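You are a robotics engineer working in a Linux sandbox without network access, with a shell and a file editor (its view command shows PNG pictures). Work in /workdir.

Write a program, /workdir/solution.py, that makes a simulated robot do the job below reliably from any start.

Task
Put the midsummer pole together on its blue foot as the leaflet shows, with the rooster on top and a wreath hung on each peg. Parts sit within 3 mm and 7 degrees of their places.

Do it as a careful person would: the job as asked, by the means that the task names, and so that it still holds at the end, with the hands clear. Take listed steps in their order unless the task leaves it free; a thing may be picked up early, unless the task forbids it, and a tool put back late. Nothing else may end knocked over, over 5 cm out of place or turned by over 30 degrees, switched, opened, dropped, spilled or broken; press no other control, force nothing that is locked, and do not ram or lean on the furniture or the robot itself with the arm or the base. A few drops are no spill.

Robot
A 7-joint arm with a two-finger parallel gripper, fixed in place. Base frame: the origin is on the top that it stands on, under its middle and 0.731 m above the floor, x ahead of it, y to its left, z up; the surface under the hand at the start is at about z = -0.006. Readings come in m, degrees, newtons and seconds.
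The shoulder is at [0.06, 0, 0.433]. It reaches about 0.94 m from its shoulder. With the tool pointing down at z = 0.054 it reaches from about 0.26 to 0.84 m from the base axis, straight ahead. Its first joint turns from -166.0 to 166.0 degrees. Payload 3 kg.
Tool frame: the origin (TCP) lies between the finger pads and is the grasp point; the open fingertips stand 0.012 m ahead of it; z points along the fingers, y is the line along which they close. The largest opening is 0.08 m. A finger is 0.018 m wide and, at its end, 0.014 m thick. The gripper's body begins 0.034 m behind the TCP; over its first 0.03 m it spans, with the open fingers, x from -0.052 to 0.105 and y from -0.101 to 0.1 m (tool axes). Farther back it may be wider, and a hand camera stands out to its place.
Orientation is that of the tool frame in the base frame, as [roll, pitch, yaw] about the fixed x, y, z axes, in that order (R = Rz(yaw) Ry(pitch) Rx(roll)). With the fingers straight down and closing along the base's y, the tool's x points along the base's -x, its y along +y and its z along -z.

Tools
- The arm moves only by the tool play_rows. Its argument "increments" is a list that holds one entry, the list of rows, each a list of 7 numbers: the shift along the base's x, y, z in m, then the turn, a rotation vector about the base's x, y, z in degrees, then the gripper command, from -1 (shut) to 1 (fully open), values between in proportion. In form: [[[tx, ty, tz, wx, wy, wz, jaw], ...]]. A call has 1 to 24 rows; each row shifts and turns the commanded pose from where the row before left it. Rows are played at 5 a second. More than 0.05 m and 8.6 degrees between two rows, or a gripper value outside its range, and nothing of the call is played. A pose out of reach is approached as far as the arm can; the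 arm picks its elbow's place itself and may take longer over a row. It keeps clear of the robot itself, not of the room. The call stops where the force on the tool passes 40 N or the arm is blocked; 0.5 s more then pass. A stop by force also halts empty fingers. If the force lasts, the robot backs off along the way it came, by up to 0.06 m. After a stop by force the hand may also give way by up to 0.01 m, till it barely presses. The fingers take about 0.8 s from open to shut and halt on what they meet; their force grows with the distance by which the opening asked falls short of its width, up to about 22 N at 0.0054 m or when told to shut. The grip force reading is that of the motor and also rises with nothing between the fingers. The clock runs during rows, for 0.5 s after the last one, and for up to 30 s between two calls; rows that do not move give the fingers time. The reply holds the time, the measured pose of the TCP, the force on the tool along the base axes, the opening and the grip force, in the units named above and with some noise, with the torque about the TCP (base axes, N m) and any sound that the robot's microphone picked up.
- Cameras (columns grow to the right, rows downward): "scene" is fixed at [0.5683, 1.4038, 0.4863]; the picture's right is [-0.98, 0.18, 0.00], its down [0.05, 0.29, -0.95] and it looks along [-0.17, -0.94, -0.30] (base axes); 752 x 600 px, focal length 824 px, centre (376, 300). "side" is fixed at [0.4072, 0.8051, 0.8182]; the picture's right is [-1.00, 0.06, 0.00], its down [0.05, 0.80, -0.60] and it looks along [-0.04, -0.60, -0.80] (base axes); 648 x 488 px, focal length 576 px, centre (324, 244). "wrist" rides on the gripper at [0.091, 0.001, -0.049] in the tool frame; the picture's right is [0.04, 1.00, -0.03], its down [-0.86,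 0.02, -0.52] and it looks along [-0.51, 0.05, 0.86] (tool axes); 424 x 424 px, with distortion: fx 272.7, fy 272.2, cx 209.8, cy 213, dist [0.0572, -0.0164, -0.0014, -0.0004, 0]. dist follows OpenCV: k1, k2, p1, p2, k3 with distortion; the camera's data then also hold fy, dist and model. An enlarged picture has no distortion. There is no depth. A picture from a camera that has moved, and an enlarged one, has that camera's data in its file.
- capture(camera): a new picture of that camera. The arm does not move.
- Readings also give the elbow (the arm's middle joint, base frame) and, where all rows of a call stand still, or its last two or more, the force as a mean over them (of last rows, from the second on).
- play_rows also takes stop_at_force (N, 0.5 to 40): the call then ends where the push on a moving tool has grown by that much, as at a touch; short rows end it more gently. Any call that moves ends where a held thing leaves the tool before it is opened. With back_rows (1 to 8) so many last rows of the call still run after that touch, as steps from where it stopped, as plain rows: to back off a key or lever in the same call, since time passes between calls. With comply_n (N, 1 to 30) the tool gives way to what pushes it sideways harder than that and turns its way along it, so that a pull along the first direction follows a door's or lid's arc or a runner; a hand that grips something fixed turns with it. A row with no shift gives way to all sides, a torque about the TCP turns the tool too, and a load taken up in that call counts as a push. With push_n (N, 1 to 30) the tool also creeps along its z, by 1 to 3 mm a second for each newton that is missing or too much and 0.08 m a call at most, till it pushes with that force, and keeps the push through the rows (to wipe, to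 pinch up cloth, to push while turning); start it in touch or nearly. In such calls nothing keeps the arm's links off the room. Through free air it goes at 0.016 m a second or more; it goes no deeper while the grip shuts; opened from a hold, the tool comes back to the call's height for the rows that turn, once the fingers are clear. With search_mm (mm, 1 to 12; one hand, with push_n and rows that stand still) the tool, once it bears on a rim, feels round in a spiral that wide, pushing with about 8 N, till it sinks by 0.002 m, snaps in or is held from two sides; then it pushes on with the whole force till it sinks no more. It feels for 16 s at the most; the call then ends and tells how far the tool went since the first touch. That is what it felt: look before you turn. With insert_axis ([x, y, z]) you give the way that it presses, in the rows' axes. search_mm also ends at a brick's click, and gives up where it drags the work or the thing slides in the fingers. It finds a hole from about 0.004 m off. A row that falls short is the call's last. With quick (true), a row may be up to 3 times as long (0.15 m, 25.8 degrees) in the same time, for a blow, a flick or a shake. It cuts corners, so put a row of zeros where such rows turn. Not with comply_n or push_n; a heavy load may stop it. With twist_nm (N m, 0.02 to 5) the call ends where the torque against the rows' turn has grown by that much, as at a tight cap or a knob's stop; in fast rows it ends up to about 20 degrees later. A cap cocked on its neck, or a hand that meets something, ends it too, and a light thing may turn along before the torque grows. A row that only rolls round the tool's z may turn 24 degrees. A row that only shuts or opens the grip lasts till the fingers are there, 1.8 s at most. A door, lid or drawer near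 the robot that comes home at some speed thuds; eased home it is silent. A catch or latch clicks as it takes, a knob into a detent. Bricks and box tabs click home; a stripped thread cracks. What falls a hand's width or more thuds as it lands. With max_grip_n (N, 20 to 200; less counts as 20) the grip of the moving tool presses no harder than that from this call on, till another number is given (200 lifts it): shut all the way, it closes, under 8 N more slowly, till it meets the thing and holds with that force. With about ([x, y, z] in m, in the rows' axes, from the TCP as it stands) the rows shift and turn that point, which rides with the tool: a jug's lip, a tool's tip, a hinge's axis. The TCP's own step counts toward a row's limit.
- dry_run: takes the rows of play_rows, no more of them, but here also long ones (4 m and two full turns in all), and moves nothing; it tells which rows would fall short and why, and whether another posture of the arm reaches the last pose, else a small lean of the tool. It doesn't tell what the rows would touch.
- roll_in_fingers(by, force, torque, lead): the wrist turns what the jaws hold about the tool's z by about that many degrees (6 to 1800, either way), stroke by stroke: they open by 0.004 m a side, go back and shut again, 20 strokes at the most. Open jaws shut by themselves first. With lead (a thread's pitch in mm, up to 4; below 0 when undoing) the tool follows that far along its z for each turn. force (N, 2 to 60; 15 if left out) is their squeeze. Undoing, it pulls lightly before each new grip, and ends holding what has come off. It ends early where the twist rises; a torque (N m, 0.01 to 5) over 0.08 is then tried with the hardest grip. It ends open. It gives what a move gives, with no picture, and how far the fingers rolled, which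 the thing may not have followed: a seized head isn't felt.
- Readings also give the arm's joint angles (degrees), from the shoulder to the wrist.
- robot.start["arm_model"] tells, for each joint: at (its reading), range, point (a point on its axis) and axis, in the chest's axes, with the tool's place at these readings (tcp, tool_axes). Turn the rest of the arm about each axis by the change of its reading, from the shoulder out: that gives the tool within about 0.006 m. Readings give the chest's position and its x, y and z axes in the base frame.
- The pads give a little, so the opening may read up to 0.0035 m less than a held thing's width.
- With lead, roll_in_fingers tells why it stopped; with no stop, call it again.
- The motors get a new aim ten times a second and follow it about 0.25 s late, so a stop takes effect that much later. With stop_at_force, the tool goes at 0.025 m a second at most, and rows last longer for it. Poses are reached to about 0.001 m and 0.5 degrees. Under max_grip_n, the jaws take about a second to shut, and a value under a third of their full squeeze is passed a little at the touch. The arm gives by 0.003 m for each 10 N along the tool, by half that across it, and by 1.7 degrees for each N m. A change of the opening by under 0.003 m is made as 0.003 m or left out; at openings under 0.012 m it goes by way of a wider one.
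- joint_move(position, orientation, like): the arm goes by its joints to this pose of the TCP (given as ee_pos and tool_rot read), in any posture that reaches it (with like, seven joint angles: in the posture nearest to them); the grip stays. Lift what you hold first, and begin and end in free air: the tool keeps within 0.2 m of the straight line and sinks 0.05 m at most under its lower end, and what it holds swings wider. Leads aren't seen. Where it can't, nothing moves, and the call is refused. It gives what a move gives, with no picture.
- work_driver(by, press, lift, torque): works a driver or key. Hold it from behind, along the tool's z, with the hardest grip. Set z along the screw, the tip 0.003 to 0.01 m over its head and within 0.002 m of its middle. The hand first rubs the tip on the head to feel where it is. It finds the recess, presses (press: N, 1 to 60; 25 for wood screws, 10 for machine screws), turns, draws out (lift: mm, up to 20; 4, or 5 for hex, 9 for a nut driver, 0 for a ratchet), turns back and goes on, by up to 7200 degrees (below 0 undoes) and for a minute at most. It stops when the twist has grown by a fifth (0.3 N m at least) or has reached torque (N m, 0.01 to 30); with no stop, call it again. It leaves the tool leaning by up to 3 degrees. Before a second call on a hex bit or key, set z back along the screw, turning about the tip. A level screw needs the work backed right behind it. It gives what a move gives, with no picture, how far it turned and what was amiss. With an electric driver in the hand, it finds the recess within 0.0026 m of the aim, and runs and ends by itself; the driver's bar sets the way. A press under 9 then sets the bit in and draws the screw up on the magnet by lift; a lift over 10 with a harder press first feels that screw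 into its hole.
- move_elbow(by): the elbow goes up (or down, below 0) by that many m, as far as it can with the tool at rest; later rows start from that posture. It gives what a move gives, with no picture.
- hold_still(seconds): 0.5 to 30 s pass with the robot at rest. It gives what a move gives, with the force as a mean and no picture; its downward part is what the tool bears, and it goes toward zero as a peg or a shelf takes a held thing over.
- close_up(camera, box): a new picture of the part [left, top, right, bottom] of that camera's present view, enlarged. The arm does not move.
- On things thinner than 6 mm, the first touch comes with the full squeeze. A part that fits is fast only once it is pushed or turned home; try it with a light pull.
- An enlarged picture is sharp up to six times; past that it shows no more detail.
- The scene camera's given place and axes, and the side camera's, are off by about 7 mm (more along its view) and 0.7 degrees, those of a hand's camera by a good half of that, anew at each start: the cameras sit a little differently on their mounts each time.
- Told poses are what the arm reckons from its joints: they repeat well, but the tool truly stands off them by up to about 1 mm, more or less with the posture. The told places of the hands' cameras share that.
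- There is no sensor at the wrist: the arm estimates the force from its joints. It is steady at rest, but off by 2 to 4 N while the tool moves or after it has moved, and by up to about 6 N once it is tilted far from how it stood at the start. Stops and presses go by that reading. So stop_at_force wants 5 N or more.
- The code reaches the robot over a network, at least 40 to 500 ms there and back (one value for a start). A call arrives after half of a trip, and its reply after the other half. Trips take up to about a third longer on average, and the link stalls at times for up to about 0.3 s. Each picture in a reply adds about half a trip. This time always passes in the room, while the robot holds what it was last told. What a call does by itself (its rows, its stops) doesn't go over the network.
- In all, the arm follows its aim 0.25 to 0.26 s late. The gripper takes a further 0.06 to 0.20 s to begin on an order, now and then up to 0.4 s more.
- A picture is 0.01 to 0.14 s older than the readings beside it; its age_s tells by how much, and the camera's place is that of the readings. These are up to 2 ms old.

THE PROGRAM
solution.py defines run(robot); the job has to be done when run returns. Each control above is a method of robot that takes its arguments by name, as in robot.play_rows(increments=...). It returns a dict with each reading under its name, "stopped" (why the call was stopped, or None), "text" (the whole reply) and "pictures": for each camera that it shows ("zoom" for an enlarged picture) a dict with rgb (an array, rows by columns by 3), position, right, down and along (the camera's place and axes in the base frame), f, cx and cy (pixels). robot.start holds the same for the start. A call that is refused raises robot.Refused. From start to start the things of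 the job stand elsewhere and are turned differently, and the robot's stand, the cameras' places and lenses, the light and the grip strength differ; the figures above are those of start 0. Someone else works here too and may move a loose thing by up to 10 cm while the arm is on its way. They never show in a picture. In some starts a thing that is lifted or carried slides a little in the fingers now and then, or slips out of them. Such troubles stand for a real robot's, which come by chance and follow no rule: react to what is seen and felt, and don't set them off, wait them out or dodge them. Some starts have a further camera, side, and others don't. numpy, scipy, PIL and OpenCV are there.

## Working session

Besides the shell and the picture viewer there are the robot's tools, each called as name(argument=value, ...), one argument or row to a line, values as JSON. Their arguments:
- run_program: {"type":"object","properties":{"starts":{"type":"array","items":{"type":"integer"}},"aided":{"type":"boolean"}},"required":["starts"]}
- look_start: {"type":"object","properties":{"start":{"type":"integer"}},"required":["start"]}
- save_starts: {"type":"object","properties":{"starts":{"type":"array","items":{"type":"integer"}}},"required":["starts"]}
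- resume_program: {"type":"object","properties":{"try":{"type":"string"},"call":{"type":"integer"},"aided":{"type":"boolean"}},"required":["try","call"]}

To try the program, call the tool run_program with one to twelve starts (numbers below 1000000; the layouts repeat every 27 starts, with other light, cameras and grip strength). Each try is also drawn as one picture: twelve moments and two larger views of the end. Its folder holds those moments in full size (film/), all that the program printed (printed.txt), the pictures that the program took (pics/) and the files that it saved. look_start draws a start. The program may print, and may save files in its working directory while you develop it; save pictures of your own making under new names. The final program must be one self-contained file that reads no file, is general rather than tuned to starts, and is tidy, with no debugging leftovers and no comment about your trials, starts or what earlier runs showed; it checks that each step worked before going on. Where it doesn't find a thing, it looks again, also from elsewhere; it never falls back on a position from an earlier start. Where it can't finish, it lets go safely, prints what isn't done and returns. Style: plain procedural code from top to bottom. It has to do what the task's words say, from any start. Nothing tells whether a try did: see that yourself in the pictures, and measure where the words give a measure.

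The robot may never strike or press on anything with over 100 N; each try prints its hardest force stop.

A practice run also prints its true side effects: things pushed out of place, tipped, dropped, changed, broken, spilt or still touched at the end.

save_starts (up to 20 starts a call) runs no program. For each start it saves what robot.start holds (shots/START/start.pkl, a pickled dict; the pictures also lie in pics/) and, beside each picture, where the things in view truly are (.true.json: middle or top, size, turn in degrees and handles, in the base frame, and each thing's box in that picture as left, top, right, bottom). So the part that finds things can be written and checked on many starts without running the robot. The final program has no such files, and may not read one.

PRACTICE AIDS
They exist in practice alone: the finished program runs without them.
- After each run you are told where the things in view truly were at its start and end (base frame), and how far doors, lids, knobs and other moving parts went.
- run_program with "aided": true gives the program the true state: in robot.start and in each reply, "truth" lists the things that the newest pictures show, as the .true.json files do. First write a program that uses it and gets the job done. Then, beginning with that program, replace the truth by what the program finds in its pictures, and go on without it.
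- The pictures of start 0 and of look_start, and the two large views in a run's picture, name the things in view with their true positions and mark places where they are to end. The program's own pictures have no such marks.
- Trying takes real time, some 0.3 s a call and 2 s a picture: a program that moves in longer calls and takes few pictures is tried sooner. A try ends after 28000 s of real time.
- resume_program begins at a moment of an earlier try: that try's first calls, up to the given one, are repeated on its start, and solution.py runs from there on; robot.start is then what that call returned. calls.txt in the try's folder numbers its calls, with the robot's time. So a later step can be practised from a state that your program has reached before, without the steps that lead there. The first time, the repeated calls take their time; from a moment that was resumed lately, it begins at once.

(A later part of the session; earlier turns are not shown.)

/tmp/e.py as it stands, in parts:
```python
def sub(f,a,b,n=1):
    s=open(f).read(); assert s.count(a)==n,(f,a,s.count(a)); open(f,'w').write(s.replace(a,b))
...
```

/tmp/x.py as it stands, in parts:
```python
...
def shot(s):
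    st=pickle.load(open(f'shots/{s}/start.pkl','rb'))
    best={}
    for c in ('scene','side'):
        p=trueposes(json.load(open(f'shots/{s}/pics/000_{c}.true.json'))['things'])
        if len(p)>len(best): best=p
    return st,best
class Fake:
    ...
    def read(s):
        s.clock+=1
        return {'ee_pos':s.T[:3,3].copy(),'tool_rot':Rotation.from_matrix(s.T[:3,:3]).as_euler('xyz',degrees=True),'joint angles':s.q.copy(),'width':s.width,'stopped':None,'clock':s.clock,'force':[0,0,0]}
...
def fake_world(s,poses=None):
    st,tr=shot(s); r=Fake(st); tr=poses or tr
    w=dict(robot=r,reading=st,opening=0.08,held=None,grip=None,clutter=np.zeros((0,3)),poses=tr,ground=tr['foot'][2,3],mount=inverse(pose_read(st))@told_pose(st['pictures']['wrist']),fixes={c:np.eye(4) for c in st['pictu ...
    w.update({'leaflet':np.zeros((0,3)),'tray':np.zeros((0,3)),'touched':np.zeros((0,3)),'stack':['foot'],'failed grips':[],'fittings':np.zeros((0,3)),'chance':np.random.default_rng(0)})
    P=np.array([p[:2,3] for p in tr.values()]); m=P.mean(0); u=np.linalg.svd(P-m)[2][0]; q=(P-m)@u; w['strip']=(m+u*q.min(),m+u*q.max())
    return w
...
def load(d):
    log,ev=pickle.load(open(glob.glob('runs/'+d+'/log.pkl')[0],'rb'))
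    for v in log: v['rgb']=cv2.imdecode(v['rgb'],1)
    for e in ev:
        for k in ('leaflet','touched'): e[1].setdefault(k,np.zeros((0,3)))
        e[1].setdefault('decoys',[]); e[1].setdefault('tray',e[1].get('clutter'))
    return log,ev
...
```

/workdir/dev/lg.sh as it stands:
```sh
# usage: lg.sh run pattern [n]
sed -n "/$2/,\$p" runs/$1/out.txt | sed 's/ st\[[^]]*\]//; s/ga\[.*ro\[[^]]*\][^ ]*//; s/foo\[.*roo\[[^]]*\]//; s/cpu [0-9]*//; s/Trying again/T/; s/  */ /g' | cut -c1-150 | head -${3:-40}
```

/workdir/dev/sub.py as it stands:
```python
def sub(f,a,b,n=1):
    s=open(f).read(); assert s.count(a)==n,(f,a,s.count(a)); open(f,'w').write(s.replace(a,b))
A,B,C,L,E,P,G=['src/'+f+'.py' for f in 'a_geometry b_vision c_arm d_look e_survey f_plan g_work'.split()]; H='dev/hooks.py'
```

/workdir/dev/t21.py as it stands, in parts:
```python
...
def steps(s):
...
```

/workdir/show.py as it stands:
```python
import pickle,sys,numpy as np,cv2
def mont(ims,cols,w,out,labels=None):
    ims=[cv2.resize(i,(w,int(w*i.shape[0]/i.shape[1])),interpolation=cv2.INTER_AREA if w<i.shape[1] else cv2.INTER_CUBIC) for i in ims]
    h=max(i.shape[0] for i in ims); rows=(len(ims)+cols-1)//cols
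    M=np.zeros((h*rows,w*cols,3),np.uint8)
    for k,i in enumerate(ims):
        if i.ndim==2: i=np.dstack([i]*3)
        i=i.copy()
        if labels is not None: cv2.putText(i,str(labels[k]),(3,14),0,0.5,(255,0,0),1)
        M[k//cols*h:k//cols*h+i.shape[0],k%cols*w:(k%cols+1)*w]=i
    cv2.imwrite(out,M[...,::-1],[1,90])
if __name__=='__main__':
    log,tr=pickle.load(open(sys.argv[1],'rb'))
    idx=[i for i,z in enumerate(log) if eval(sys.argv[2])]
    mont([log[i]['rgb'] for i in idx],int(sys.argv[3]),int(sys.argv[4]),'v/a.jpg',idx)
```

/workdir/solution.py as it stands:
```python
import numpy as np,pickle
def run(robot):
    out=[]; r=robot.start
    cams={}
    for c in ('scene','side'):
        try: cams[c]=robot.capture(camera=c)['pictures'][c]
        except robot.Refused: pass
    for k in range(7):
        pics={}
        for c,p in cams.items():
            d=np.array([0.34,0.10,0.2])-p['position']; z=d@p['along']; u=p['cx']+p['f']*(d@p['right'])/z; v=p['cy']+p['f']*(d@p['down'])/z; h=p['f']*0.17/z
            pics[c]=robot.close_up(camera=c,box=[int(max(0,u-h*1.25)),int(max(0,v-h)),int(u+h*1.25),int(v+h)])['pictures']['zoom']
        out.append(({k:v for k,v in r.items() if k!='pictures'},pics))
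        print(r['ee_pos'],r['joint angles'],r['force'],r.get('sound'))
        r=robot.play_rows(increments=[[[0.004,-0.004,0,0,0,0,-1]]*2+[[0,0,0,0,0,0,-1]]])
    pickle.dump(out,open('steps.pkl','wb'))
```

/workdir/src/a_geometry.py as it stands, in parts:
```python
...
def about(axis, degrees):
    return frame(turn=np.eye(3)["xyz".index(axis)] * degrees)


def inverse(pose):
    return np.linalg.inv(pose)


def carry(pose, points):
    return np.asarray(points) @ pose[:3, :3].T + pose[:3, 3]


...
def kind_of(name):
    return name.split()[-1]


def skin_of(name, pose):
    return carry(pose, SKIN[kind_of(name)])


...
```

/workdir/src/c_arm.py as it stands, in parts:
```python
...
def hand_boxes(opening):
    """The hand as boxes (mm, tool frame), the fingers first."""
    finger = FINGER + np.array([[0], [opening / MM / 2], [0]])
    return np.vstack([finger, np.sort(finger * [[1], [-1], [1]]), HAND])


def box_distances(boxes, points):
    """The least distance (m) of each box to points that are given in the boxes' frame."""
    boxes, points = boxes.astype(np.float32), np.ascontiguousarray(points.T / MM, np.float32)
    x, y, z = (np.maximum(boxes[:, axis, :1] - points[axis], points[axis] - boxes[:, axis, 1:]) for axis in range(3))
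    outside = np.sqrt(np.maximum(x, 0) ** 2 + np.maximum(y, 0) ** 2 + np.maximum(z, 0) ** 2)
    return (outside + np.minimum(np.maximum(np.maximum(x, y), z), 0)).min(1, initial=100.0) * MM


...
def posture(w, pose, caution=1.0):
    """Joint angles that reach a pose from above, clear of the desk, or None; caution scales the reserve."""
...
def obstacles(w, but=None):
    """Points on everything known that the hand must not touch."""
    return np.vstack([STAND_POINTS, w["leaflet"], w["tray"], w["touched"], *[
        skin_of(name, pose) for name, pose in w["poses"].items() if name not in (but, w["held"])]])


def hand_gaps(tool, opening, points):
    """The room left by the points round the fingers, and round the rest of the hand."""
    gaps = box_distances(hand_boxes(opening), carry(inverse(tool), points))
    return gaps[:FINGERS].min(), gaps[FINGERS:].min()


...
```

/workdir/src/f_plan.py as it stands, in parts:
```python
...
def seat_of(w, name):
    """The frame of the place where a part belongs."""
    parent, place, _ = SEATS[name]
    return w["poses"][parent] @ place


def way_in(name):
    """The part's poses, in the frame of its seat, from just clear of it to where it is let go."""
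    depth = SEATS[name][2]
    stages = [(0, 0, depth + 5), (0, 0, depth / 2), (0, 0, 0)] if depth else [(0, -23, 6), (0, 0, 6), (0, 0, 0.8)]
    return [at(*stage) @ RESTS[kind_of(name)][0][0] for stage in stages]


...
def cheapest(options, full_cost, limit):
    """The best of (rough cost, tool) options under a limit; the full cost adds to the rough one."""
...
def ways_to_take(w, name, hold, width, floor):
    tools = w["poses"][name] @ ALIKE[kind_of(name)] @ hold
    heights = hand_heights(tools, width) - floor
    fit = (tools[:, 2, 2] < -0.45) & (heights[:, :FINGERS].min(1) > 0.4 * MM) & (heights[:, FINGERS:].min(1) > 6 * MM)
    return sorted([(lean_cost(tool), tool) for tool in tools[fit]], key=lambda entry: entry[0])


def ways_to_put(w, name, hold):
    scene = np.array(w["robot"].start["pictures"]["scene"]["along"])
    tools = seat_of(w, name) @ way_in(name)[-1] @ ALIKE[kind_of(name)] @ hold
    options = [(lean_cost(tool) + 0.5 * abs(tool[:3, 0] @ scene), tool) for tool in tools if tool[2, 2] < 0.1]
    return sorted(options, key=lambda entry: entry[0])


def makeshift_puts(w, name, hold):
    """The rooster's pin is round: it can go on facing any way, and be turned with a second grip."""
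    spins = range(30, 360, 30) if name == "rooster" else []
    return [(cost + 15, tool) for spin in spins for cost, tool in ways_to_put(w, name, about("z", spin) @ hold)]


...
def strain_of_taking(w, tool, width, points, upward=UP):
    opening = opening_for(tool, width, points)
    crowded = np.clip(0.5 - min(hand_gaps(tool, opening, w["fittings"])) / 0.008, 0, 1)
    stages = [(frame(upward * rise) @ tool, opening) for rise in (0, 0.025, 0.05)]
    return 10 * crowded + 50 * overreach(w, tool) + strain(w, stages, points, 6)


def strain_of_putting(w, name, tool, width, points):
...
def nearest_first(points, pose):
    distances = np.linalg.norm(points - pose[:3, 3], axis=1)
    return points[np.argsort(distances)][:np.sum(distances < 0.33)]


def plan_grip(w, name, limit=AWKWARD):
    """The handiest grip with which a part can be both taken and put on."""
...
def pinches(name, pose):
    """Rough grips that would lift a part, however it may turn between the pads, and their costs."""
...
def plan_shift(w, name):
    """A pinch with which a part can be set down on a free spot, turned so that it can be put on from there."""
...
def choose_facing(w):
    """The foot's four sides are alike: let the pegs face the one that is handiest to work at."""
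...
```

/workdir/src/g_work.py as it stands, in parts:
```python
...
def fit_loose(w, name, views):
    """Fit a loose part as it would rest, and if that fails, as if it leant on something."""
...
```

View /workdir/v/hit.png

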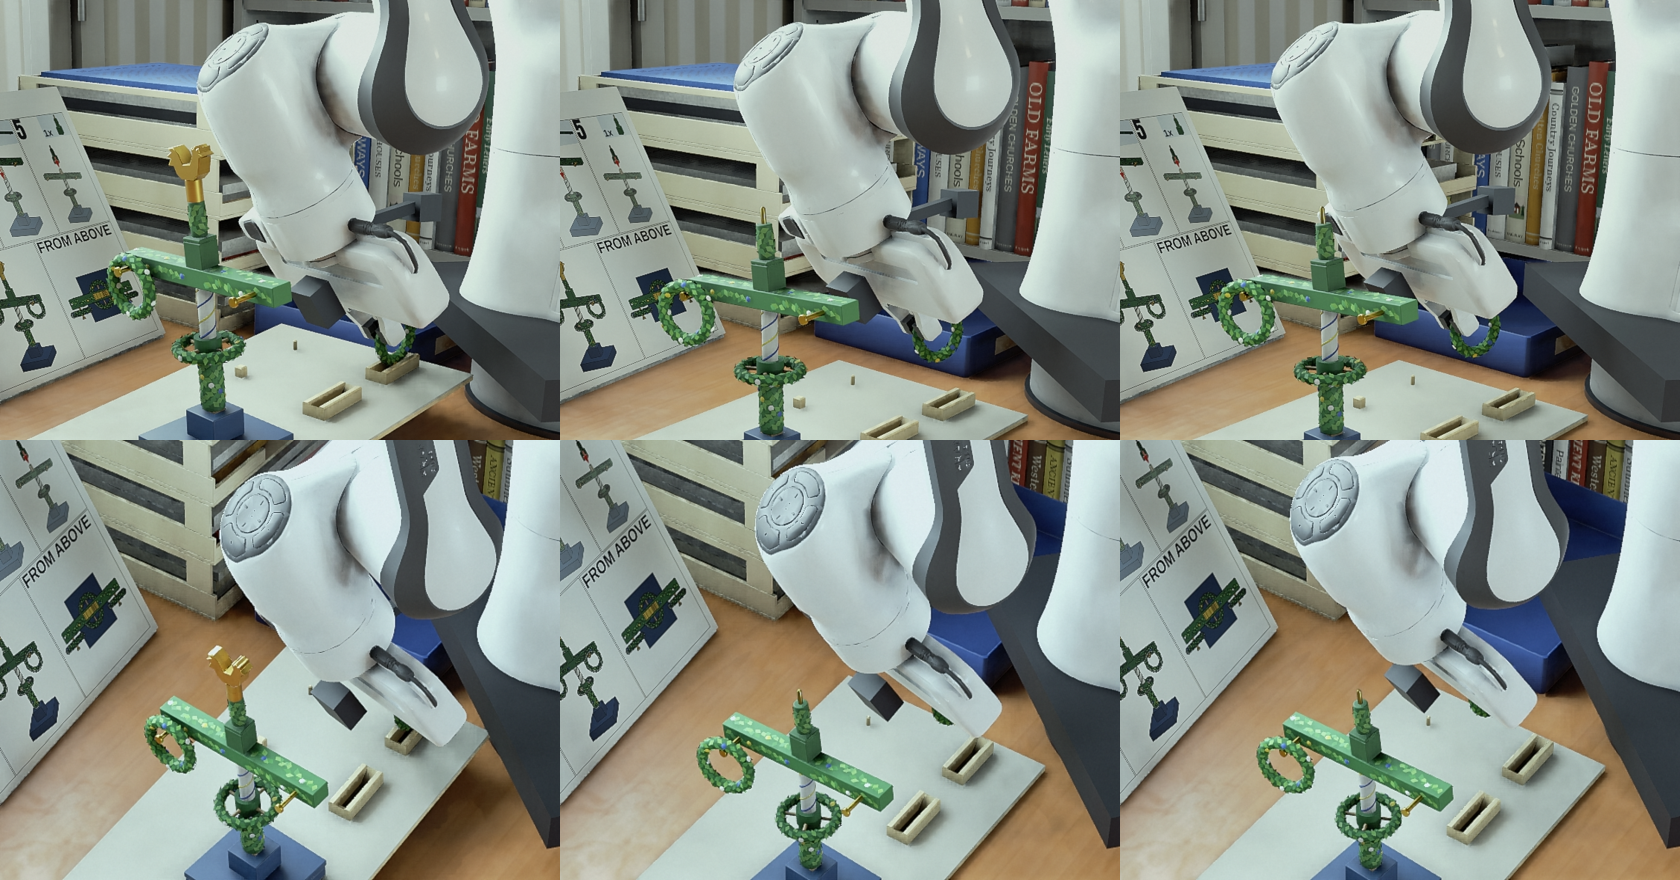

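```bash
cd /workdir && python3 - <<'E'
import glob,re,pickle,numpy as np
o=pickle.load(open(sorted(glob.glob('runs/*2760/steps.pkl'))[-1],'rb')); print([(r['finger_force'],r['width']) for r,_ in o])
n=0
for f in sorted(glob.glob('runs/0[2-4]*/out.txt')):
    L=open(f).read().splitlines()
    for i,l in enumerate(L):
        if ' plan ' in l and 'wreath' in L[i-1] and 'locate' in L[i-1]:
            g=re.search(r't-?\d+ \[([^]]*)\]',l)
            if not g: continue
            n+=1
            v=np.array(g.group(1).split(),float)
            if abs(v[2])>0.3 and np.hypot(*v[:2])>20:
                nxt=[x for x in L[i+1:i+6] if 'again [' not in x][:2]
                print(f[5:-8],int(f.split('start')[1].split('/')[0])%27,re.sub(r' +',' ',l.split(' cpu')[0]),'|',' | '.join(re.sub(r' +',' ',x)[:50] for x in nxt))
print(n)
E
grep -c "stuck" runs/0[3-4]*/out.txt | grep -v ":0"; bash dev/lg.sh 049_start2756 "locate pole" 8
```

```text
[(34.4, 0.0104), (34.2, 0.0104), (27.3, 0.0087), (27.0, 0.0087), (27.2, 0.0087), (27.6, 0.0087), (27.1, 0.0087)]
020_start19 19 [537] plan 11.6 h6 t13 h211 t-15 [22.04 21.53 -2.82] | [574] picked, width 8.4 [ 9.2 -1.4 2.6] [ 0.1 0.9  | [585] e49 grip [-5.8 3.6 0. ] [-5.4 0.5 -4. ] 31 [
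022_start21 21 [944] plan 23.4 h239 t14 h161 t-14 [24.33 16.36 2.05] | Trying again: the second wreath has been moved. | [999] recognise True cpu 0 foo[-0.6 0.8 1.1] pol[-
022_start21 21 [1012] plan 29.8 h85 t41 h161 t-14 [ 8.33 29.67 -2.82] | Trying again: the fingers did not get the second w | [1050] locate second wreath [-0.6 0.8 1.5] [0.6 0.
028_start2706 6 [584] plan 18.2 h184 t14 h292 t-44 [22.04 21.53 2.82] |  stop 618.4 stopped in row 5: the held thing left  | Trying again: the first wreath slipped out of the 
028_start2706 6 [770] plan 20.6 h189 t30 h266 t88 [-23.18 9.14 -0.97] |  stop 807.5 stopped in row 3: [1.1, -0.1, 4.4] [ - |  stop 808.7 stopped in row 3: [1.7, 1.2, -1.8] [ -
028_start2706 6 [824] plan 37.0 h9 t-26 h85 t2 [-28.77 -5.64 -2.05] |  stop 853.5 stopped in row 14: the force on the to | Trying again: the hand met something on its way to
028_start2706 6 [948] plan 37.4 h197 t41 h264 t88 [-17.7 26.18 -3.25] |  stop 980.9 stopped in row 2: [0.5, 0.6, 0.4] [ -6 | Trying again: the second wreath stuck when it was 
028_start2706 6 [998] plan 25.2 h190 t30 h266 t88 [20.96 14.41 1.18] |  stop 1033.8 stopped in row 3: [1.1, -0.4, 5.3] [  | Trying again: the second wreath stuck when it was 
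028_start2706 6 [1120] plan 29.9 h190 t32 h265 t88 [23. 18.19 2.52] |  stop 1156.7 stopped in row 2: [1.7, 2.3, 7.0] [ - | Trying again: the second wreath stuck when it was 
028_start2706 6 [1376] plan 49.6 h5 t-24 h85 t2 [-28.77 -5.64 -2.05] |  stop 1402.7 stopped in row 14: [-0.9, 0.2, -0.3]  |  stop 1406.1 stopped in row 3: [0.3, -2.7, 3.0] [ 
049_start2760 6 [542] plan 18.0 h184 t13 h293 t-45 [-22.04 21.53 -2.82] |  stop 578.1 stopped in row 5: the held thing left  | Trying again: the first wreath slipped out of the 
049_start2760 6 [730] plan 22.9 h190 t31 h266 t73 [23.18 9.14 0.97] |  SOUND 767.3 thud | [767] picked, width 10.7 [259.44 -40.38 75.75]
194
runs/031_start2706/out.txt:1
runs/032_start2711/out.txt:1
runs/049_start2756/out.txt:1
[92] locate pole [330.03 176.47 70.58] [0.8 0.75] up 1.00 low 0.2 
[92] plan 0.3 h318 t0 h355 t0 [ 0. 0. 147.] 
 stop 108.7 stopped in row 5: [1.0, 0.5, -0.9] [-116.8 101.9 0.2]
 stop 109.8 stopped in row 2: [0.8, 0.8, 0.3] [-114.6 101.4 -0.2]
 stop 110.9 stopped in row 2: [0.7, -0.4, 0.3] [-114.6 101.8 -0.3]
T: the pole stuck when it was lifted.
[120] locate pole [330.07 176.84 70.64] [0.62 0.78] up 1.00 low 0.3 
[120] plan 0.3 h145 t0 h355 t0 [ 0. 0. 147.] 
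```

```bash
cd /workdir && for r in 029_start2706 031_start2706 037_start2733; do echo == $r; bash dev/lg.sh $r "locate first" 60 | grep "locate\|plan\|shift\|T:\|picked\|SOUND" | cut -c1-90; done; ls -d runs/*start33 runs/*start6
cat dev/env.py - > /tmp/x.py <<'E'
def desc(T): return 'h%d t%d'%((np.degrees(np.arctan2(T[0,1],-T[1,1]))-np.degrees(np.arctan2(T[1,3],T[0,3]-0.06)))%360, np.round(np.degrees(np.arctan2(T[2,0],-T[2,2]))))
full=HOLDS['wreath']; plain=[h for h in full if np.allclose(h[0],h[1])]
log,ev=load('049_start2760'); st,_=shot(6)
for i,e in enumerate(ev):
    if e[0]=='fit_loose' and 'wreath' in e[2][0]:
        w=dict(e[1]); w['robot']=Fake(st); n=e[2][0]
        w['poses'][n]=fit_loose(w,n,[log[k] for k in e[2][1]])[0]
        for tag,hs in (('full',full),('plain',plain)):
            HOLDS['wreath']=hs; r=plan_grip(w,n)
            print(i,n,tag,'%.1f'%r['cost'],*((desc(r['take']),desc(r['put']),r['width']) if 'take' in r else ()))
        if r['cost']==np.inf:
            here=nearest_first(obstacles(w,but=n),w['poses'][n]); floor=skin_of(n,w['poses'][n])[:,2].min()
            ok=set()
            for hold,_,width,rel in plain:
                for c,T in ways_to_take(w,n,hold,width,floor):
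                    s=strain_of_taking(w,T,width,here)
                    if s<np.inf: ok.add((desc(T),round(width,3),int(s/4)*4))
            print(sorted(ok))
            r=plan_shift(w,n); print('shift',r['cost'],*((desc(r['take']),r['width'],(inverse(w['poses'][n])@r['take'])[:3,1]) if 'take' in r else ()))
E
python3 - < /tmp/x.py
```

```text
== 029_start2706
== 031_start2706
[1052] locate first wreath [269.65 76.63 24.14] [0.71 0.69] up 0.00 low -2.9 
[1052] plan 14.0 h112 t45 h198 t46 [ 1.56 5.81 -6.01] 
[1081] picked, width 53.6 [270.31 76.02 75.22]
[1152] locate second wreath [202.58 19.84 25.42] [0.73 0.7 ] up 0.00 low -1.6 
[1152] plan 20.9 h208 t31 h264 t90 [-23.39 18.41 0. ] 
[1187] picked, width 8.4 [202.2 20.73 75.8 ]
== 037_start2733
[1198] locate first wreath [ 438.45 -408.87 30.37] [0.78 0.68] up 0.00 low -0.5 
[1198] plan 4.5 h357 t-15 h348 t-45 [-30.35 7.62 -0. ] 
[1220] picked, width 8.6 [ 437.87 -408.72 79.88]
[1265] locate second wreath [ 498.43 -478.9 30.69] [0.69 0.77] up 0.00 low -0.2 
[1265] plan 8.9 h267 t30 h252 t30 [0. 7.36 4.25] 
[1289] picked, width 51.8 [ 498.15 -478.52 80.93]
runs/007_start6
runs/008_start6
runs/009_start6
runs/017_start6
runs/018_start6
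52 first wreath full 18.0 h184 t13 h293 t-45 0.009000000000000001
52 first wreath plain 23.5 h112 t45 h200 t44 0.053
57 first wreath full 14.7 h111 t45 h200 t44 0.053
57 first wreath plain 14.7 h111 t45 h200 t44 0.053
65 second wreath full 23.3 h190 t31 h266 t73 0.009000000000000001
65 second wreath plain inf
[('h28 t-30', 0.009, 0), ('h311 t-30', 0.009, 0)]
shift 12.769847877638824 h191 t31 0.013786995664562735 [ 0.31  0.22 -0.92]ls: cannot access 'runs/*start33': No such file or directory
```

save_starts(
  starts=[5000,5001,5002,5003,5004,5005,5006,5007,5008,5009,5010,5011,5012,5013,5014,5015,5016,5017,5018,5019],
)

```text
shots/5000: start.pkl, pics/000_scene.true.json, pics/000_wrist.true.json, pics/000_side.true.json
shots/5001: start.pkl, pics/000_scene.true.json, pics/000_wrist.true.json, pics/000_side.true.json
shots/5002: start.pkl, pics/000_scene.true.json, pics/000_wrist.true.json, pics/000_side.true.json
shots/5003: start.pkl, pics/000_scene.true.json, pics/000_wrist.true.json, pics/000_side.true.json
shots/5004: start.pkl, pics/000_scene.true.json, pics/000_wrist.true.json, pics/000_side.true.json
shots/5005: start.pkl, pics/000_scene.true.json, pics/000_wrist.true.json, pics/000_side.true.json
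shots/5006: start.pkl, pics/000_scene.true.json, pics/000_wrist.true.json, pics/000_side.true.json
shots/5007: start.pkl, pics/000_scene.true.json, pics/000_wrist.true.json, pics/000_side.true.json
shots/5008: start.pkl, pics/000_scene.true.json, pics/000_wrist.true.json, pics/000_side.true.json
shots/5009: start.pkl, pics/000_scene.true.json, pics/000_wrist.true.json, pics/000_side.true.json
shots/5010: start.pkl, pics/000_scene.true.json, pics/000_wrist.true.json, pics/000_side.true.json
shots/5011: start.pkl, pics/000_scene.true.json, pics/000_wrist.true.json, pics/000_side.true.json
shots/5012: start.pkl, pics/000_scene.true.json, pics/000_wrist.true.json, pics/000_side.true.json
shots/5013: start.pkl, pics/000_scene.true.json, pics/000_wrist.true.json, pics/000_side.true.json
shots/5014: start.pkl, pics/000_scene.true.json, pics/000_wrist.true.json, pics/000_side.true.json
shots/5015: start.pkl, pics/000_scene.true.json, pics/000_wrist.true.json, pics/000_side.true.json
shots/5016: start.pkl, pics/000_scene.true.json, pics/000_wrist.true.json, pics/000_side.true.json
shots/5017: start.pkl, pics/000_scene.true.json, pics/000_wrist.true.json, pics/000_side.true.json
shots/5018: start.pkl, pics/000_scene.true.json, pics/000_wrist.true.json, pics/000_side.true.json
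shots/5019: start.pkl, pics/000_scene.true.json, pics/000_wrist.true.json, pics/000_side.true.json
```

```bash
cd /workdir && ls shots | wc -l; nproc; cat dev/env.py - > /tmp/x.py <<'E'
def desc(T): return 'h%d t%d'%((np.degrees(np.arctan2(T[0,1],-T[1,1]))-np.degrees(np.arctan2(T[1,3],T[0,3]-0.06)))%360, np.round(np.degrees(np.arctan2(T[2,0],-T[2,2]))))
full=HOLDS['wreath']; plain=[h for h in full if np.allclose(h[0],h[1])]
log,ev=load('049_start2760'); st,_=shot(6)
e=ev[65]; w=dict(e[1]); w['robot']=Fake(st); n=e[2][0]
w['poses'][n]=fit_loose(w,n,[log[k] for k in e[2][1]])[0]
there=nearest_first(obstacles(w,but=n),seat_of(w,n)); floor=skin_of(n,w['poses'][n])[:,2].min()
stack=np.vstack([skin_of(m,w['poses'][m]) for m in w['stack']])
print(len(plain)); seen=0
for hold,_,width,rel in plain:
    pc,put=cheapest(ways_to_put(w,n,hold),lambda T:strain_of_putting(w,n,T,width,there),60)
    if put is None: continue
    for c,T in ways_to_take(w,n,hold,width,floor):
        S=[at(0,0,z)@T for z in (0,25,50)]
        a=np.min([box_distances(hand_boxes(width+0.01),carry(inverse(t),stack)) for t in S],0)*1000
        b=np.min([box_distances(hand_boxes(width+0.01),carry(inverse(t),STAND_POINTS)) for t in S],0)*1000
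        if min(a.min(),b.min())>-3 and seen<25:
            seen+=1
            print(desc(T),round(width,3),rel,'put %.0f'%pc,desc(put),'stack %.0f box %d'%(a.min(),a.argmin()),'stand %.0f box %d'%(b.min(),b.argmin()),[posture(w,t) is not None for t in S],[posture(w,t,0.3) is not None for t in S])
E
python3 - < /tmp/x.py
```

```text
58
2
254
h209 t30 0.009 0.0 put 9 h266 t73 stack 6 box 11 stand -2 box 6 [True, True, True] [True, True, True]
h209 t30 0.009 0.0 put 9 h266 t73 stack 6 box 11 stand -2 box 6 [True, True, True] [True, True, True]
h209 t30 0.009 1.0 put 8 h266 t58 stack 4 box 11 stand -0 box 6 [True, True, True] [True, True, True]
h208 t30 0.009 1.0 put 9 h266 t73 stack 6 box 11 stand -2 box 6 [True, True, True] [True, True, True]
h209 t30 0.009 1.0 put 13 h265 t73 stack 10 box 11 stand -1 box 6 [True, True, True] [True, True, True]
h209 t30 0.009 1.0 put 13 h265 t73 stack 10 box 11 stand -1 box 6 [True, True, True] [True, True, True]
h208 t30 0.009 1.0 put 9 h266 t73 stack 6 box 11 stand -2 box 6 [True, True, True] [True, True, True]
h209 t30 0.009 1.0 put 8 h266 t58 stack 4 box 11 stand -0 box 6 [True, True, True] [True, True, True]
h304 t-15 0.053 3.0 put 10 h359 t-15 stack 26 box 11 stand 4 box 6 [True, True, False] [True, True, True]
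h124 t15 0.053 3.0 put 10 h179 t15 stack 26 box 11 stand 1 box 8 [True, True, False] [True, True, True]
h124 t15 0.053 3.0 put 10 h179 t15 stack 26 box 11 stand 1 box 8 [True, True, False] [True, True, True]
h304 t-15 0.053 3.0 put 10 h359 t-15 stack 26 box 11 stand 4 box 6 [True, True, False] [True, True, True]
h304 t-15 0.053 3.0 put 10 h359 t-15 stack 26 box 11 stand 4 box 6 [True, True, False] [True, True, True]
h124 t15 0.053 3.0 put 10 h179 t15 stack 26 box 11 stand 1 box 8 [True, True, False] [True, True, True]
h124 t15 0.053 3.0 put 10 h179 t15 stack 26 box 11 stand 1 box 8 [True, True, False] [True, True, True]
h304 t-15 0.053 3.0 put 10 h359 t-15 stack 26 box 11 stand 4 box 6 [True, True, False] [True, True, True]
h125 t60 0.053 4.0 put 7 h181 t60 stack 57 box 10 stand -2 box 6 [True, True, True] [True, True, True]
h122 t15 0.053 4.0 put 10 h178 t15 stack 26 box 11 stand -1 box 8 [True, True, False] [True, True, True]
h305 t0 0.053 4.0 put 10 h358 t0 stack 26 box 11 stand 0 box 6 [True, True, True] [True, True, True]
h305 t0 0.053 4.0 put 10 h358 t0 stack 26 box 11 stand 0 box 6 [True, True, True] [True, True, True]
h122 t15 0.053 4.0 put 10 h178 t15 stack 26 box 11 stand -1 box 8 [True, True, False] [True, True, True]
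h125 t60 0.053 4.0 put 7 h181 t60 stack 57 box 10 stand -2 box 6 [True, True, True] [True, True, True]
h125 t60 0.053 4.0 put 7 h181 t60 stack 57 box 10 stand -2 box 6 [True, True, True] [True, True, True]
h122 t15 0.053 4.0 put 10 h178 t15 stack 26 box 11 stand -1 box 8 [True, True, False] [True, True, True]
h305 t0 0.053 4.0 put 10 h358 t0 stack 26 box 11 stand 0 box 6 [True, True, True] [True, True, True]
```

```bash
cd /workdir && cat dev/sub.py - > /tmp/e.py <<'E'
sub(P,'''    """The poses of the tool, in a part's frame, at which only the pads touch it: at the grip, and once lifted.

    The two differ where a wreath is pinched askew, for it then swings flat between the pads.
    """
''','''    """The poses of the tool, in a part's frame, at which only the pads touch it."""
''')
sub(P,'''        approach = turn @ inverse(bite)
        for skew in (0, -20, 20) if place is GRIPS["wreath"][0][0] else (0,):
            hold = place @ about("z", skew) @ approach
            fingers, body = hand_gaps(hold, width * MM, SKIN[kind])
            if fingers > -1.2 * MM and body > 4 * MM:
                holds.append((hold, place @ approach, width * MM, reluctance + extra + 0.4 * abs(skew)))
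''','''        hold = place @ turn @ inverse(bite)
        fingers, body = hand_gaps(hold, width * MM, SKIN[kind])
        if fingers > -1.2 * MM and body > 4 * MM:
            holds.append((hold, width * MM, reluctance + extra))
''')
sub(P,'''    for hold, lifted, width, reluctance in HOLDS[kind_of(name)]:
        taking = ways_to_take(w, name, hold, width, floor)
        putting = ways_to_put(w, name, lifted) + makeshift_puts(w, name, lifted) if taking else []
        if putting:
            bound = reluctance + taking[0][0] + putting[0][0]
            rough.append((bound, reluctance, width, inverse(lifted) @ hold, taking, putting))
    best = {"cost": np.inf}
    for bound, reluctance, width, swivel, taking, putting in''','''    for hold, width, reluctance in HOLDS[kind_of(name)]:
        taking = ways_to_take(w, name, hold, width, floor)
        putting = ways_to_put(w, name, hold) + makeshift_puts(w, name, hold) if taking else []
        if putting:
            rough.append((reluctance + taking[0][0] + putting[0][0], reluctance, width, taking, putting))
    best = {"cost": np.inf}
    for bound, reluctance, width, taking, putting in''')
sub(P,''', "upward": UP, "swivel": swivel}''',''', "upward": UP}''')
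sub(P,'''for _, hold, width, reluctance in HOLDS''','''for hold, width, reluctance in HOLDS''')
sub(P,'''def ways_to_pinch(w, name, points):
    """The best pinches, each with the way up from it: straight, or along the tool from under the crossbar."""
    options = []
    for cost, tool, width in pinches(name, w["poses"][name]):
''','''def square_grips(w, name):
    """Grips that would lift a part without turning it, as a wreath needs in its slot, and their costs."""
    floor = skin_of(name, w["poses"][name])[:, 2].min()
    for hold, width, reluctance in HOLDS[kind_of(name)]:
        for lean, tool in ways_to_take(w, name, hold, width, floor):
            yield reluctance + lean, tool, width


def ways_to_pinch(w, name, points):
    """The best pinches, each with the way up from it: straight, or along the tool from under the crossbar."""
    pose, options = w["poses"][name], []
    in_slot = kind_of(name) == "wreath" and abs(pose[2, 2]) < 0.15
    for cost, tool, width in square_grips(w, name) if in_slot else pinches(name, pose):
''')
sub(G,'''    w["grip"] = w["first grip"] = plan["swivel"] @ w["grip"]
''','')
sub(G,'''plan["put"] @ plan["swivel"] @ grip''','''plan["put"] @ grip''')
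sub(G,'''may_jam = name in ("pole", "spire", "rooster") and''','''may_jam = name not in ("garland", "crossbar") and''')
E
python3 /tmp/e.py && grep -n "swivel" src/*.py dev/hooks.py; cat dev/env.py - > /tmp/x.py <<'E'
def desc(T): return 'h%d t%d'%((np.degrees(np.arctan2(T[0,1],-T[1,1]))-np.degrees(np.arctan2(T[1,3],T[0,3]-0.06)))%360, np.round(np.degrees(np.arctan2(T[2,0],-T[2,2]))))
log,ev=load('049_start2760'); st,_=shot(6)
e=ev[65]; w=dict(e[1]); w['robot']=Fake(st); n=e[2][0]
w['poses'][n]=fit_loose(w,n,[log[k] for k in e[2][1]])[0]
t=time.time(); r=plan_shift(w,n); print('shift',r['cost'],desc(r['take']),r['width'],(inverse(w['poses'][n])@r['take'])[:3,[1,3]].T,r['upward'],(r['shift']@w['poses'][n])[:3,3],time.time()-t)
for s in sorted(int(d) for d in os.listdir('shots')):
    st,tr=shot(s)
    if len(tr)<8: continue
    d=min(box_distances(np.array([[(-205,160),(-135,230),(-50,103)]]),tr[n][None,:3,3])[0] for n in ('first wreath','second wreath'))
    if d<0.09:
        w=fake_world(s); choose_facing(w); out=[]
        for name in SEATS:
            if 'wreath' in name: out.append(round(plan_grip(w,name)['cost'],1))
            w['poses'][name]=seat_of(w,name)@way_in(name)[-1]
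        print(s,s%27,round(d*1000),out,flush=True)
E
python3 - < /tmp/x.py
```

```text
shift 11.987720113222132 h28 t-30 0.009000000000000001 [[ 0.    0.    1.  ]
 [ 0.03  0.02 -0.  ]] [0. 0. 1.] [0.6  0.28 0.03] 26.173697233200073
0 0 62 [np.float64(4.1), np.float64(6.5)]
6 6 40 [np.float64(13.1), inf]
8 8 57 [np.float64(5.9), np.float64(6.9)]
9 9 81 [np.float64(7.0), np.float64(6.5)]
24 24 50 [np.float64(9.0), np.float64(11.1)]
27 0 62 [np.float64(4.0), np.float64(6.6)]
33 6 40 [np.float64(13.1), inf]
5001 6 40 [np.float64(13.0), np.float64(15.7)]
5003 8 57 [np.float64(6.6), np.float64(6.6)]
Still running in the background as job /tmp/bash_jobs.1000/8e2cbc2c454b (pid 13315).
```

```bash
kill -- -$(cat /tmp/bash_jobs.1000/8e2cbc2c454b/pid); tail -3 /tmp/bash_jobs.1000/8e2cbc2c454b/stdout; cd /workdir && cat src/*.py dev/hooks.py > solution.py; grep -h "facing cpu" runs/049*/out.txt | tr '\n' ' '
```

```text
33 6 40 [np.float64(13.1), inf]
5001 6 40 [np.float64(13.0), np.float64(15.7)]
5003 8 57 [np.float64(6.6), np.float64(6.6)]
facing cpu 33 facing cpu 34 facing cpu 27 facing cpu 25 facing cpu 39 facing cpu 41 facing cpu 56 facing cpu 24 facing cpu 39 facing cpu 30 facing cpu 77 facing cpu 33 facing cpu 55 
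```

run_program(
  starts=[2760,6,33,5001],
)

```text
start 2760: the program ran to its end; ended at 766 s after 540 calls; force stops 0; side effects: none; picture: runs/052_start2760/film.png
truly, at the start (base frame, m): pole foot middle [0.378, 0.144, 0.02], turned 124.0 degrees; leafy pole middle [0.579, 0.196, 0.082], turned 124.0 degrees; spoked garland middle [0.68, 0.234, 0.007], turned -178.0 degrees; leafy crossbar middle [0.519, 0.305, 0.008], turned 21.0 degrees; pole spire middle [0.283, 0.001, 0.032], turned -17.0 degrees; gilt rooster middle [0.231, -0.091, 0.015], turned -179.0 degrees; flower wreath middle [0.27, 0.077, 0.027], turned 41.0 degrees; flower wreath middle [0.2, 0.017, 0.027], turned 41.0 degrees; midsummer pole leaflet middle [0.595, -0.145, 0.127], turned -133.0 degrees; blue folder middle [0.331, -0.443, 0.255], turned -138.0 degrees; stack of papers middle [0.334, -0.442, 0.242], turned -139.0 degrees; black folder middle [0.336, -0.441, 0.229], turned -139.0 degrees; stack of papers middle [0.334, -0.441, 0.216], turned -141.0 degrees; black folder middle [0.335, -0.44, 0.203], turned -140.0 degrees; stack of papers middle [0.332, -0.441, 0.155], turned -140.0 degrees; stack of papers middle [0.333, -0.443, 0.145], turned -141.0 degrees
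truly, at the end (base frame, m): pole foot middle [0.381, 0.146, 0.02], turned 124.0 degrees; leafy pole middle [0.381, 0.146, 0.094], turned -145.0 degrees; spoked garland middle [0.381, 0.146, 0.094], turned 35.0 degrees; leafy crossbar middle [0.39, 0.152, 0.15], turned 125.0 degrees; pole spire middle [0.381, 0.146, 0.189], turned -53.0 degrees; gilt rooster middle [0.381, 0.146, 0.228], turned 126.0 degrees; flower wreath middle [0.433, 0.104, 0.135], turned 124.0 degrees; flower wreath middle [0.359, 0.209, 0.134], turned 122.0 degrees; midsummer pole board middle [0.417, 0.137, 0.007], turned -140.0 degrees
truly, parts that move: disc player play key slides from 0 (shut) to 2 (open) mm: -0 at the start, -0 to -0 on the way, -0 at the end; disc player lid turns from 0 (shut) to 75 (open) degrees: -0 at the start, -0 to -0 on the way, -0 at the end
Trying again: the second wreath had to be laid handier.
The midsummer pole is put together.

start 6: the program ran to its end; ended at 799 s after 558 calls; force stops 0; side effects: none; picture: runs/052_start6/film.png
truly, at the start (base frame, m): pole foot middle [0.378, 0.144, 0.017], turned 124.0 degrees; leafy pole middle [0.579, 0.196, 0.078], turned 124.0 degrees; spoked garland middle [0.68, 0.234, 0.004], turned -178.0 degrees; leafy crossbar middle [0.519, 0.305, 0.004], turned 21.0 degrees; pole spire middle [0.283, 0.001, 0.028], turned -17.0 degrees; gilt rooster middle [0.231, -0.091, 0.012], turned -179.0 degrees; flower wreath middle [0.27, 0.077, 0.023], turned 41.0 degrees; flower wreath middle [0.2, 0.017, 0.023], turned 41.0 degrees; midsummer pole board middle [0.415, 0.135, 0.004], turned -139.0 degrees; pocket diary middle [0.829, 0.126, -0.001], turned -67.0 degrees
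truly, at the end (base frame, m): pole foot middle [0.378, 0.144, 0.017], turned 124.0 degrees; leafy pole middle [0.378, 0.143, 0.09], turned 124.0 degrees; spoked garland middle [0.379, 0.144, 0.091], turned 124.0 degrees; leafy crossbar middle [0.387, 0.149, 0.146], turned 124.0 degrees; pole spire middle [0.379, 0.144, 0.185], turned -54.0 degrees; gilt rooster middle [0.379, 0.143, 0.225], turned 126.0 degrees; flower wreath middle [0.43, 0.101, 0.131], turned 124.0 degrees; flower wreath middle [0.357, 0.206, 0.131], turned 125.0 degrees; midsummer pole board middle [0.415, 0.135, 0.004], turned -139.0 degrees
truly, parts that move: disc player play key slides from 0 (shut) to 2 (open) mm: -0 at the start, -0 to -0 on the way, -0 at the end; disc player lid turns from 0 (shut) to 75 (open) degrees: -0 at the start, -0 to -0 on the way, -0 at the end
Trying again: the crossbar slipped out of the fingers.
Trying again: the second wreath had to be laid handier.
The midsummer pole is put together.

start 33: the program ran to its end; ended at 823 s after 548 calls; force stops 0; side effects: none; picture: runs/052_start33/film.png
truly, at the start (base frame, m): pole foot middle [0.378, 0.144, 0.018], turned 124.0 degrees; leafy pole middle [0.579, 0.196, 0.08], turned 124.0 degrees; spoked garland middle [0.68, 0.234, 0.005], turned -178.0 degrees; leafy crossbar middle [0.519, 0.305, 0.006], turned 21.0 degrees; pole spire middle [0.283, 0.001, 0.03], turned -17.0 degrees; gilt rooster middle [0.231, -0.091, 0.013], turned -179.0 degrees; flower wreath middle [0.27, 0.077, 0.024], turned 41.0 degrees; flower wreath middle [0.2, 0.017, 0.024], turned 41.0 degrees; midsummer pole board middle [0.415, 0.135, 0.005], turned -139.0 degrees
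truly, at the end (base frame, m): pole foot middle [0.378, 0.144, 0.018], turned 124.0 degrees; leafy pole middle [0.379, 0.144, 0.091], turned 34.0 degrees; spoked garland middle [0.379, 0.144, 0.092], turned 35.0 degrees; leafy crossbar middle [0.388, 0.15, 0.147], turned 124.0 degrees; pole spire middle [0.379, 0.144, 0.186], turned 34.0 degrees; gilt rooster middle [0.38, 0.143, 0.226], turned 124.0 degrees; flower wreath middle [0.431, 0.102, 0.132], turned 125.0 degrees; flower wreath middle [0.358, 0.207, 0.133], turned -57.0 degrees; midsummer pole board middle [0.415, 0.135, 0.005], turned -139.0 degrees
truly, parts that move: disc player play key slides from 0 (shut) to 2 (open) mm: -0 at the start, -0 to -0 on the way, -0 at the end; disc player lid turns from 0 (shut) to 75 (open) degrees: -0 at the start, -0 to -0 on the way, -0 at the end
Trying again: the second wreath had to be laid handier.
The midsummer pole is put together.

start 5001: the program ran to its end; ended at 887 s after 569 calls; force stops 0; side effects: none; picture: runs/052_start5001/film.png
truly, at the start (base frame, m): pole foot middle [0.378, 0.144, 0.019], turned 124.0 degrees; leafy pole middle [0.579, 0.196, 0.081], turned 124.0 degrees; spoked garland middle [0.68, 0.234, 0.006], turned -178.0 degrees; leafy crossbar middle [0.519, 0.305, 0.007], turned 21.0 degrees; pole spire middle [0.283, 0.001, 0.031], turned -17.0 degrees; gilt rooster middle [0.231, -0.091, 0.014], turned -179.0 degrees; flower wreath middle [0.27, 0.077, 0.025], turned 41.0 degrees; flower wreath middle [0.2, 0.017, 0.025], turned 41.0 degrees; midsummer pole board middle [0.415, 0.135, 0.006], turned -139.0 degrees; midsummer pole leaflet middle [0.595, -0.145, 0.126], turned -133.0 degrees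; pocket diary middle [0.829, 0.126, 0.001], turned -67.0 degrees
truly, at the end (base frame, m): pole foot middle [0.378, 0.144, 0.019], turned 124.0 degrees; leafy pole middle [0.379, 0.143, 0.093], turned -146.0 degrees; spoked garland middle [0.378, 0.143, 0.093], turned 34.0 degrees; leafy crossbar middle [0.388, 0.149, 0.149], turned 124.0 degrees; pole spire middle [0.379, 0.144, 0.188], turned -146.0 degrees; gilt rooster middle [0.379, 0.143, 0.227], turned 123.0 degrees; flower wreath middle [0.429, 0.1, 0.133], turned 125.0 degrees; flower wreath middle [0.358, 0.207, 0.134], turned -57.0 degrees; midsummer pole board middle [0.415, 0.135, 0.006], turned -139.0 degrees
truly, parts that move: disc player play key slides from 0 (shut) to 2 (open) mm: -0 at the start, -0 to -0 on the way, -0 at the end; disc player lid turns from 0 (shut) to 75 (open) degrees: -0 at the start, -0 to -0 on the way, -0 at the end
Trying again: the second wreath had to be laid handier.
The midsummer pole is put together.
```

```bash
cd /workdir && bash dev/lg.sh 052_start2760 "locate first" 30; for r in 052_start6 052_start33 052_start5001; do echo == $r; bash dev/lg.sh $r "locate first" 60 | grep "locate\|plan\|shift\|stop\|picked\|SOUND" | cut -c1-90; done; cat dev/env.py - > /tmp/x.py <<'E'
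log,ev=load('052_start2760'); last=None
for e in ev:
    p=e[1]['poses']['foot'][:2,3]*1000
    if last is None or np.linalg.norm(p-last)>1.5: print(e[0],e[1]['reading']['clock'],p,end='; '); last=p
E
python3 - < /tmp/x.py
```

```text
[520] locate first wreath [269.85 77.22 25.95] [0.62 0.67] up -0.01 low -0.4 
[520] plan 24.2 h111 t46 h201 t43 [-1.56 5.81 6.01] 
 stop 541.1 stopped in row 8: [0.7, 1.6, 0.1] 
[552] picked, width 53.4 [271. 77.22 75.62]
[566] e57 grip [ 1.2 -0.6 -1.8] [2.3 0.6 0.7] 31 [0.59 0.59] [0.73 0.74] at [ -3. -36.4 6.8]
[572] e59 grip [ 0.2 0. -0.1] [ 0.5 -0.3 0.8] 31 [0.61 0.6 ] [0.81 0.78] at [ -0.1 -22.6 5.7]
[597] e60 inspect first wreath err [434.19 101.43 131.67] fi[0.76 0.8 ]1.6/1/p4.8
[616] locate second wreath [201.39 18.62 27.34] [0.68 0.7 ] up 0.00 low 1.0 
[616] plan inf 
[616] shift 14.0 h27 t-31 
T: the second wreath had to be laid handier.
[702] locate second wreath [505.25 303.48 26.93] [0.7 0.74] up -0.01 low 0.6 
[702] plan 8.3 h217 t-31 h0 t-30 [1.35 5.05 9.95] 
[724] picked, width 53.1 [504.63 303.89 76.63]
[729] e70 grip [0.8 0.4 1.1] [ 0.7 1.4 -3.1] 31 [0.65 0.69] [0.84 0.83] at [ 1.2 -37.2 3.8]
[737] e72 grip [-0.5 -0.1 1. ] [-0.9 -0.7 0.8] 1 [0.67 0.66] [0.84 0.74] at [ -0.3 -24.1 4.4]
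[740] e74 grip [ 0.1 0. -0.3] [-0.5 -0.2 -0.1] 1 [0.65 0.65] [0.84 0.81] at [ 0.5 -22.4 6.6]
[764] e75 inspect second wreath err [359.28 208.95 133.46] fi[0.8 0. ]0.3/2/p0.9 se[0.75 0.8 ]1.2/3/p1.3
The midsummer pole is put together.
== 052_start6
[553] locate first wreath [269.92 76.92 22.47] [0.7 0.7] up 0.01 low -0.8 
[553] plan 18.3 h111 t46 h201 t43 [ 2.84 10.59 -2.47] 
[584] picked, width 53.5 [270.52 76.56 73.09]
[650] locate second wreath [199.55 16.81 22.47] [0.69 0.69] up 0.00 low -0.8 
[650] plan inf 
[650] shift 19.1 h209 t31 
[733] locate second wreath [602.47 282.68 22.66] [0.77 0.75] up 0.01 low -0.6 
[733] plan 5.8 h283 t-30 h359 t-30 [-0. 5.23 -9.95] 
[759] picked, width 52.4 [602.88 281.77 72.11]
== 052_start33
[553] locate first wreath [269.13 76.8 24.94] [0.71 0.7 ] up -0.01 low 0.1 
[553] plan 14.0 h112 t46 h200 t44 [-1.56 5.81 6.01] 
[586] picked, width 53.2 [269.71 76.39 73.81]
[655] locate second wreath [199.35 17.15 24.59] [0.71 0.69] up -0.01 low -0.3 
[655] plan inf 
[655] shift 11.4 h29 t-31 
[742] locate second wreath [549.43 344.03 23.1 ] [0.76 0.76] up -0.01 low -1.7 
[742] plan 5.9 h336 t-29 h0 t-30 [ 0. 5.23 -9.95] 
[768] picked, width 51.8 [549.27 343.83 74. ]
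== 052_start5001
[590] locate first wreath [269.57 76.38 25.23] [0.74 0.7 ] up 0.01 low -1.1 
[590] plan 21.1 h111 t45 h202 t42 [ 2.84 10.59 -2.47] 
[623] picked, width 53.1 [270.11 75.5 75.14]
[701] locate second wreath [199.56 16.47 25.08] [0.74 0.7 ] up 0.01 low -1.3 
[701] plan inf 
[701] shift 19.8 h29 t-29 
[804] locate second wreath [549.82 343.33 26.03] [0.78 0.8 ] up -0.00 low -0.3 
[804] plan 5.7 h305 t-30 h359 t-30 [-0. 5.23 9.95] 
[833] picked, width 52.1 [549.36 342.96 76.56]
calibrate 25.6 [380.34 149.17]; recognise 49.3 [378.4  143.41]; sight_grip 565.7 [379.93 147.5 ]; sight_grip 728.7 [382.28 147.31]; 
```

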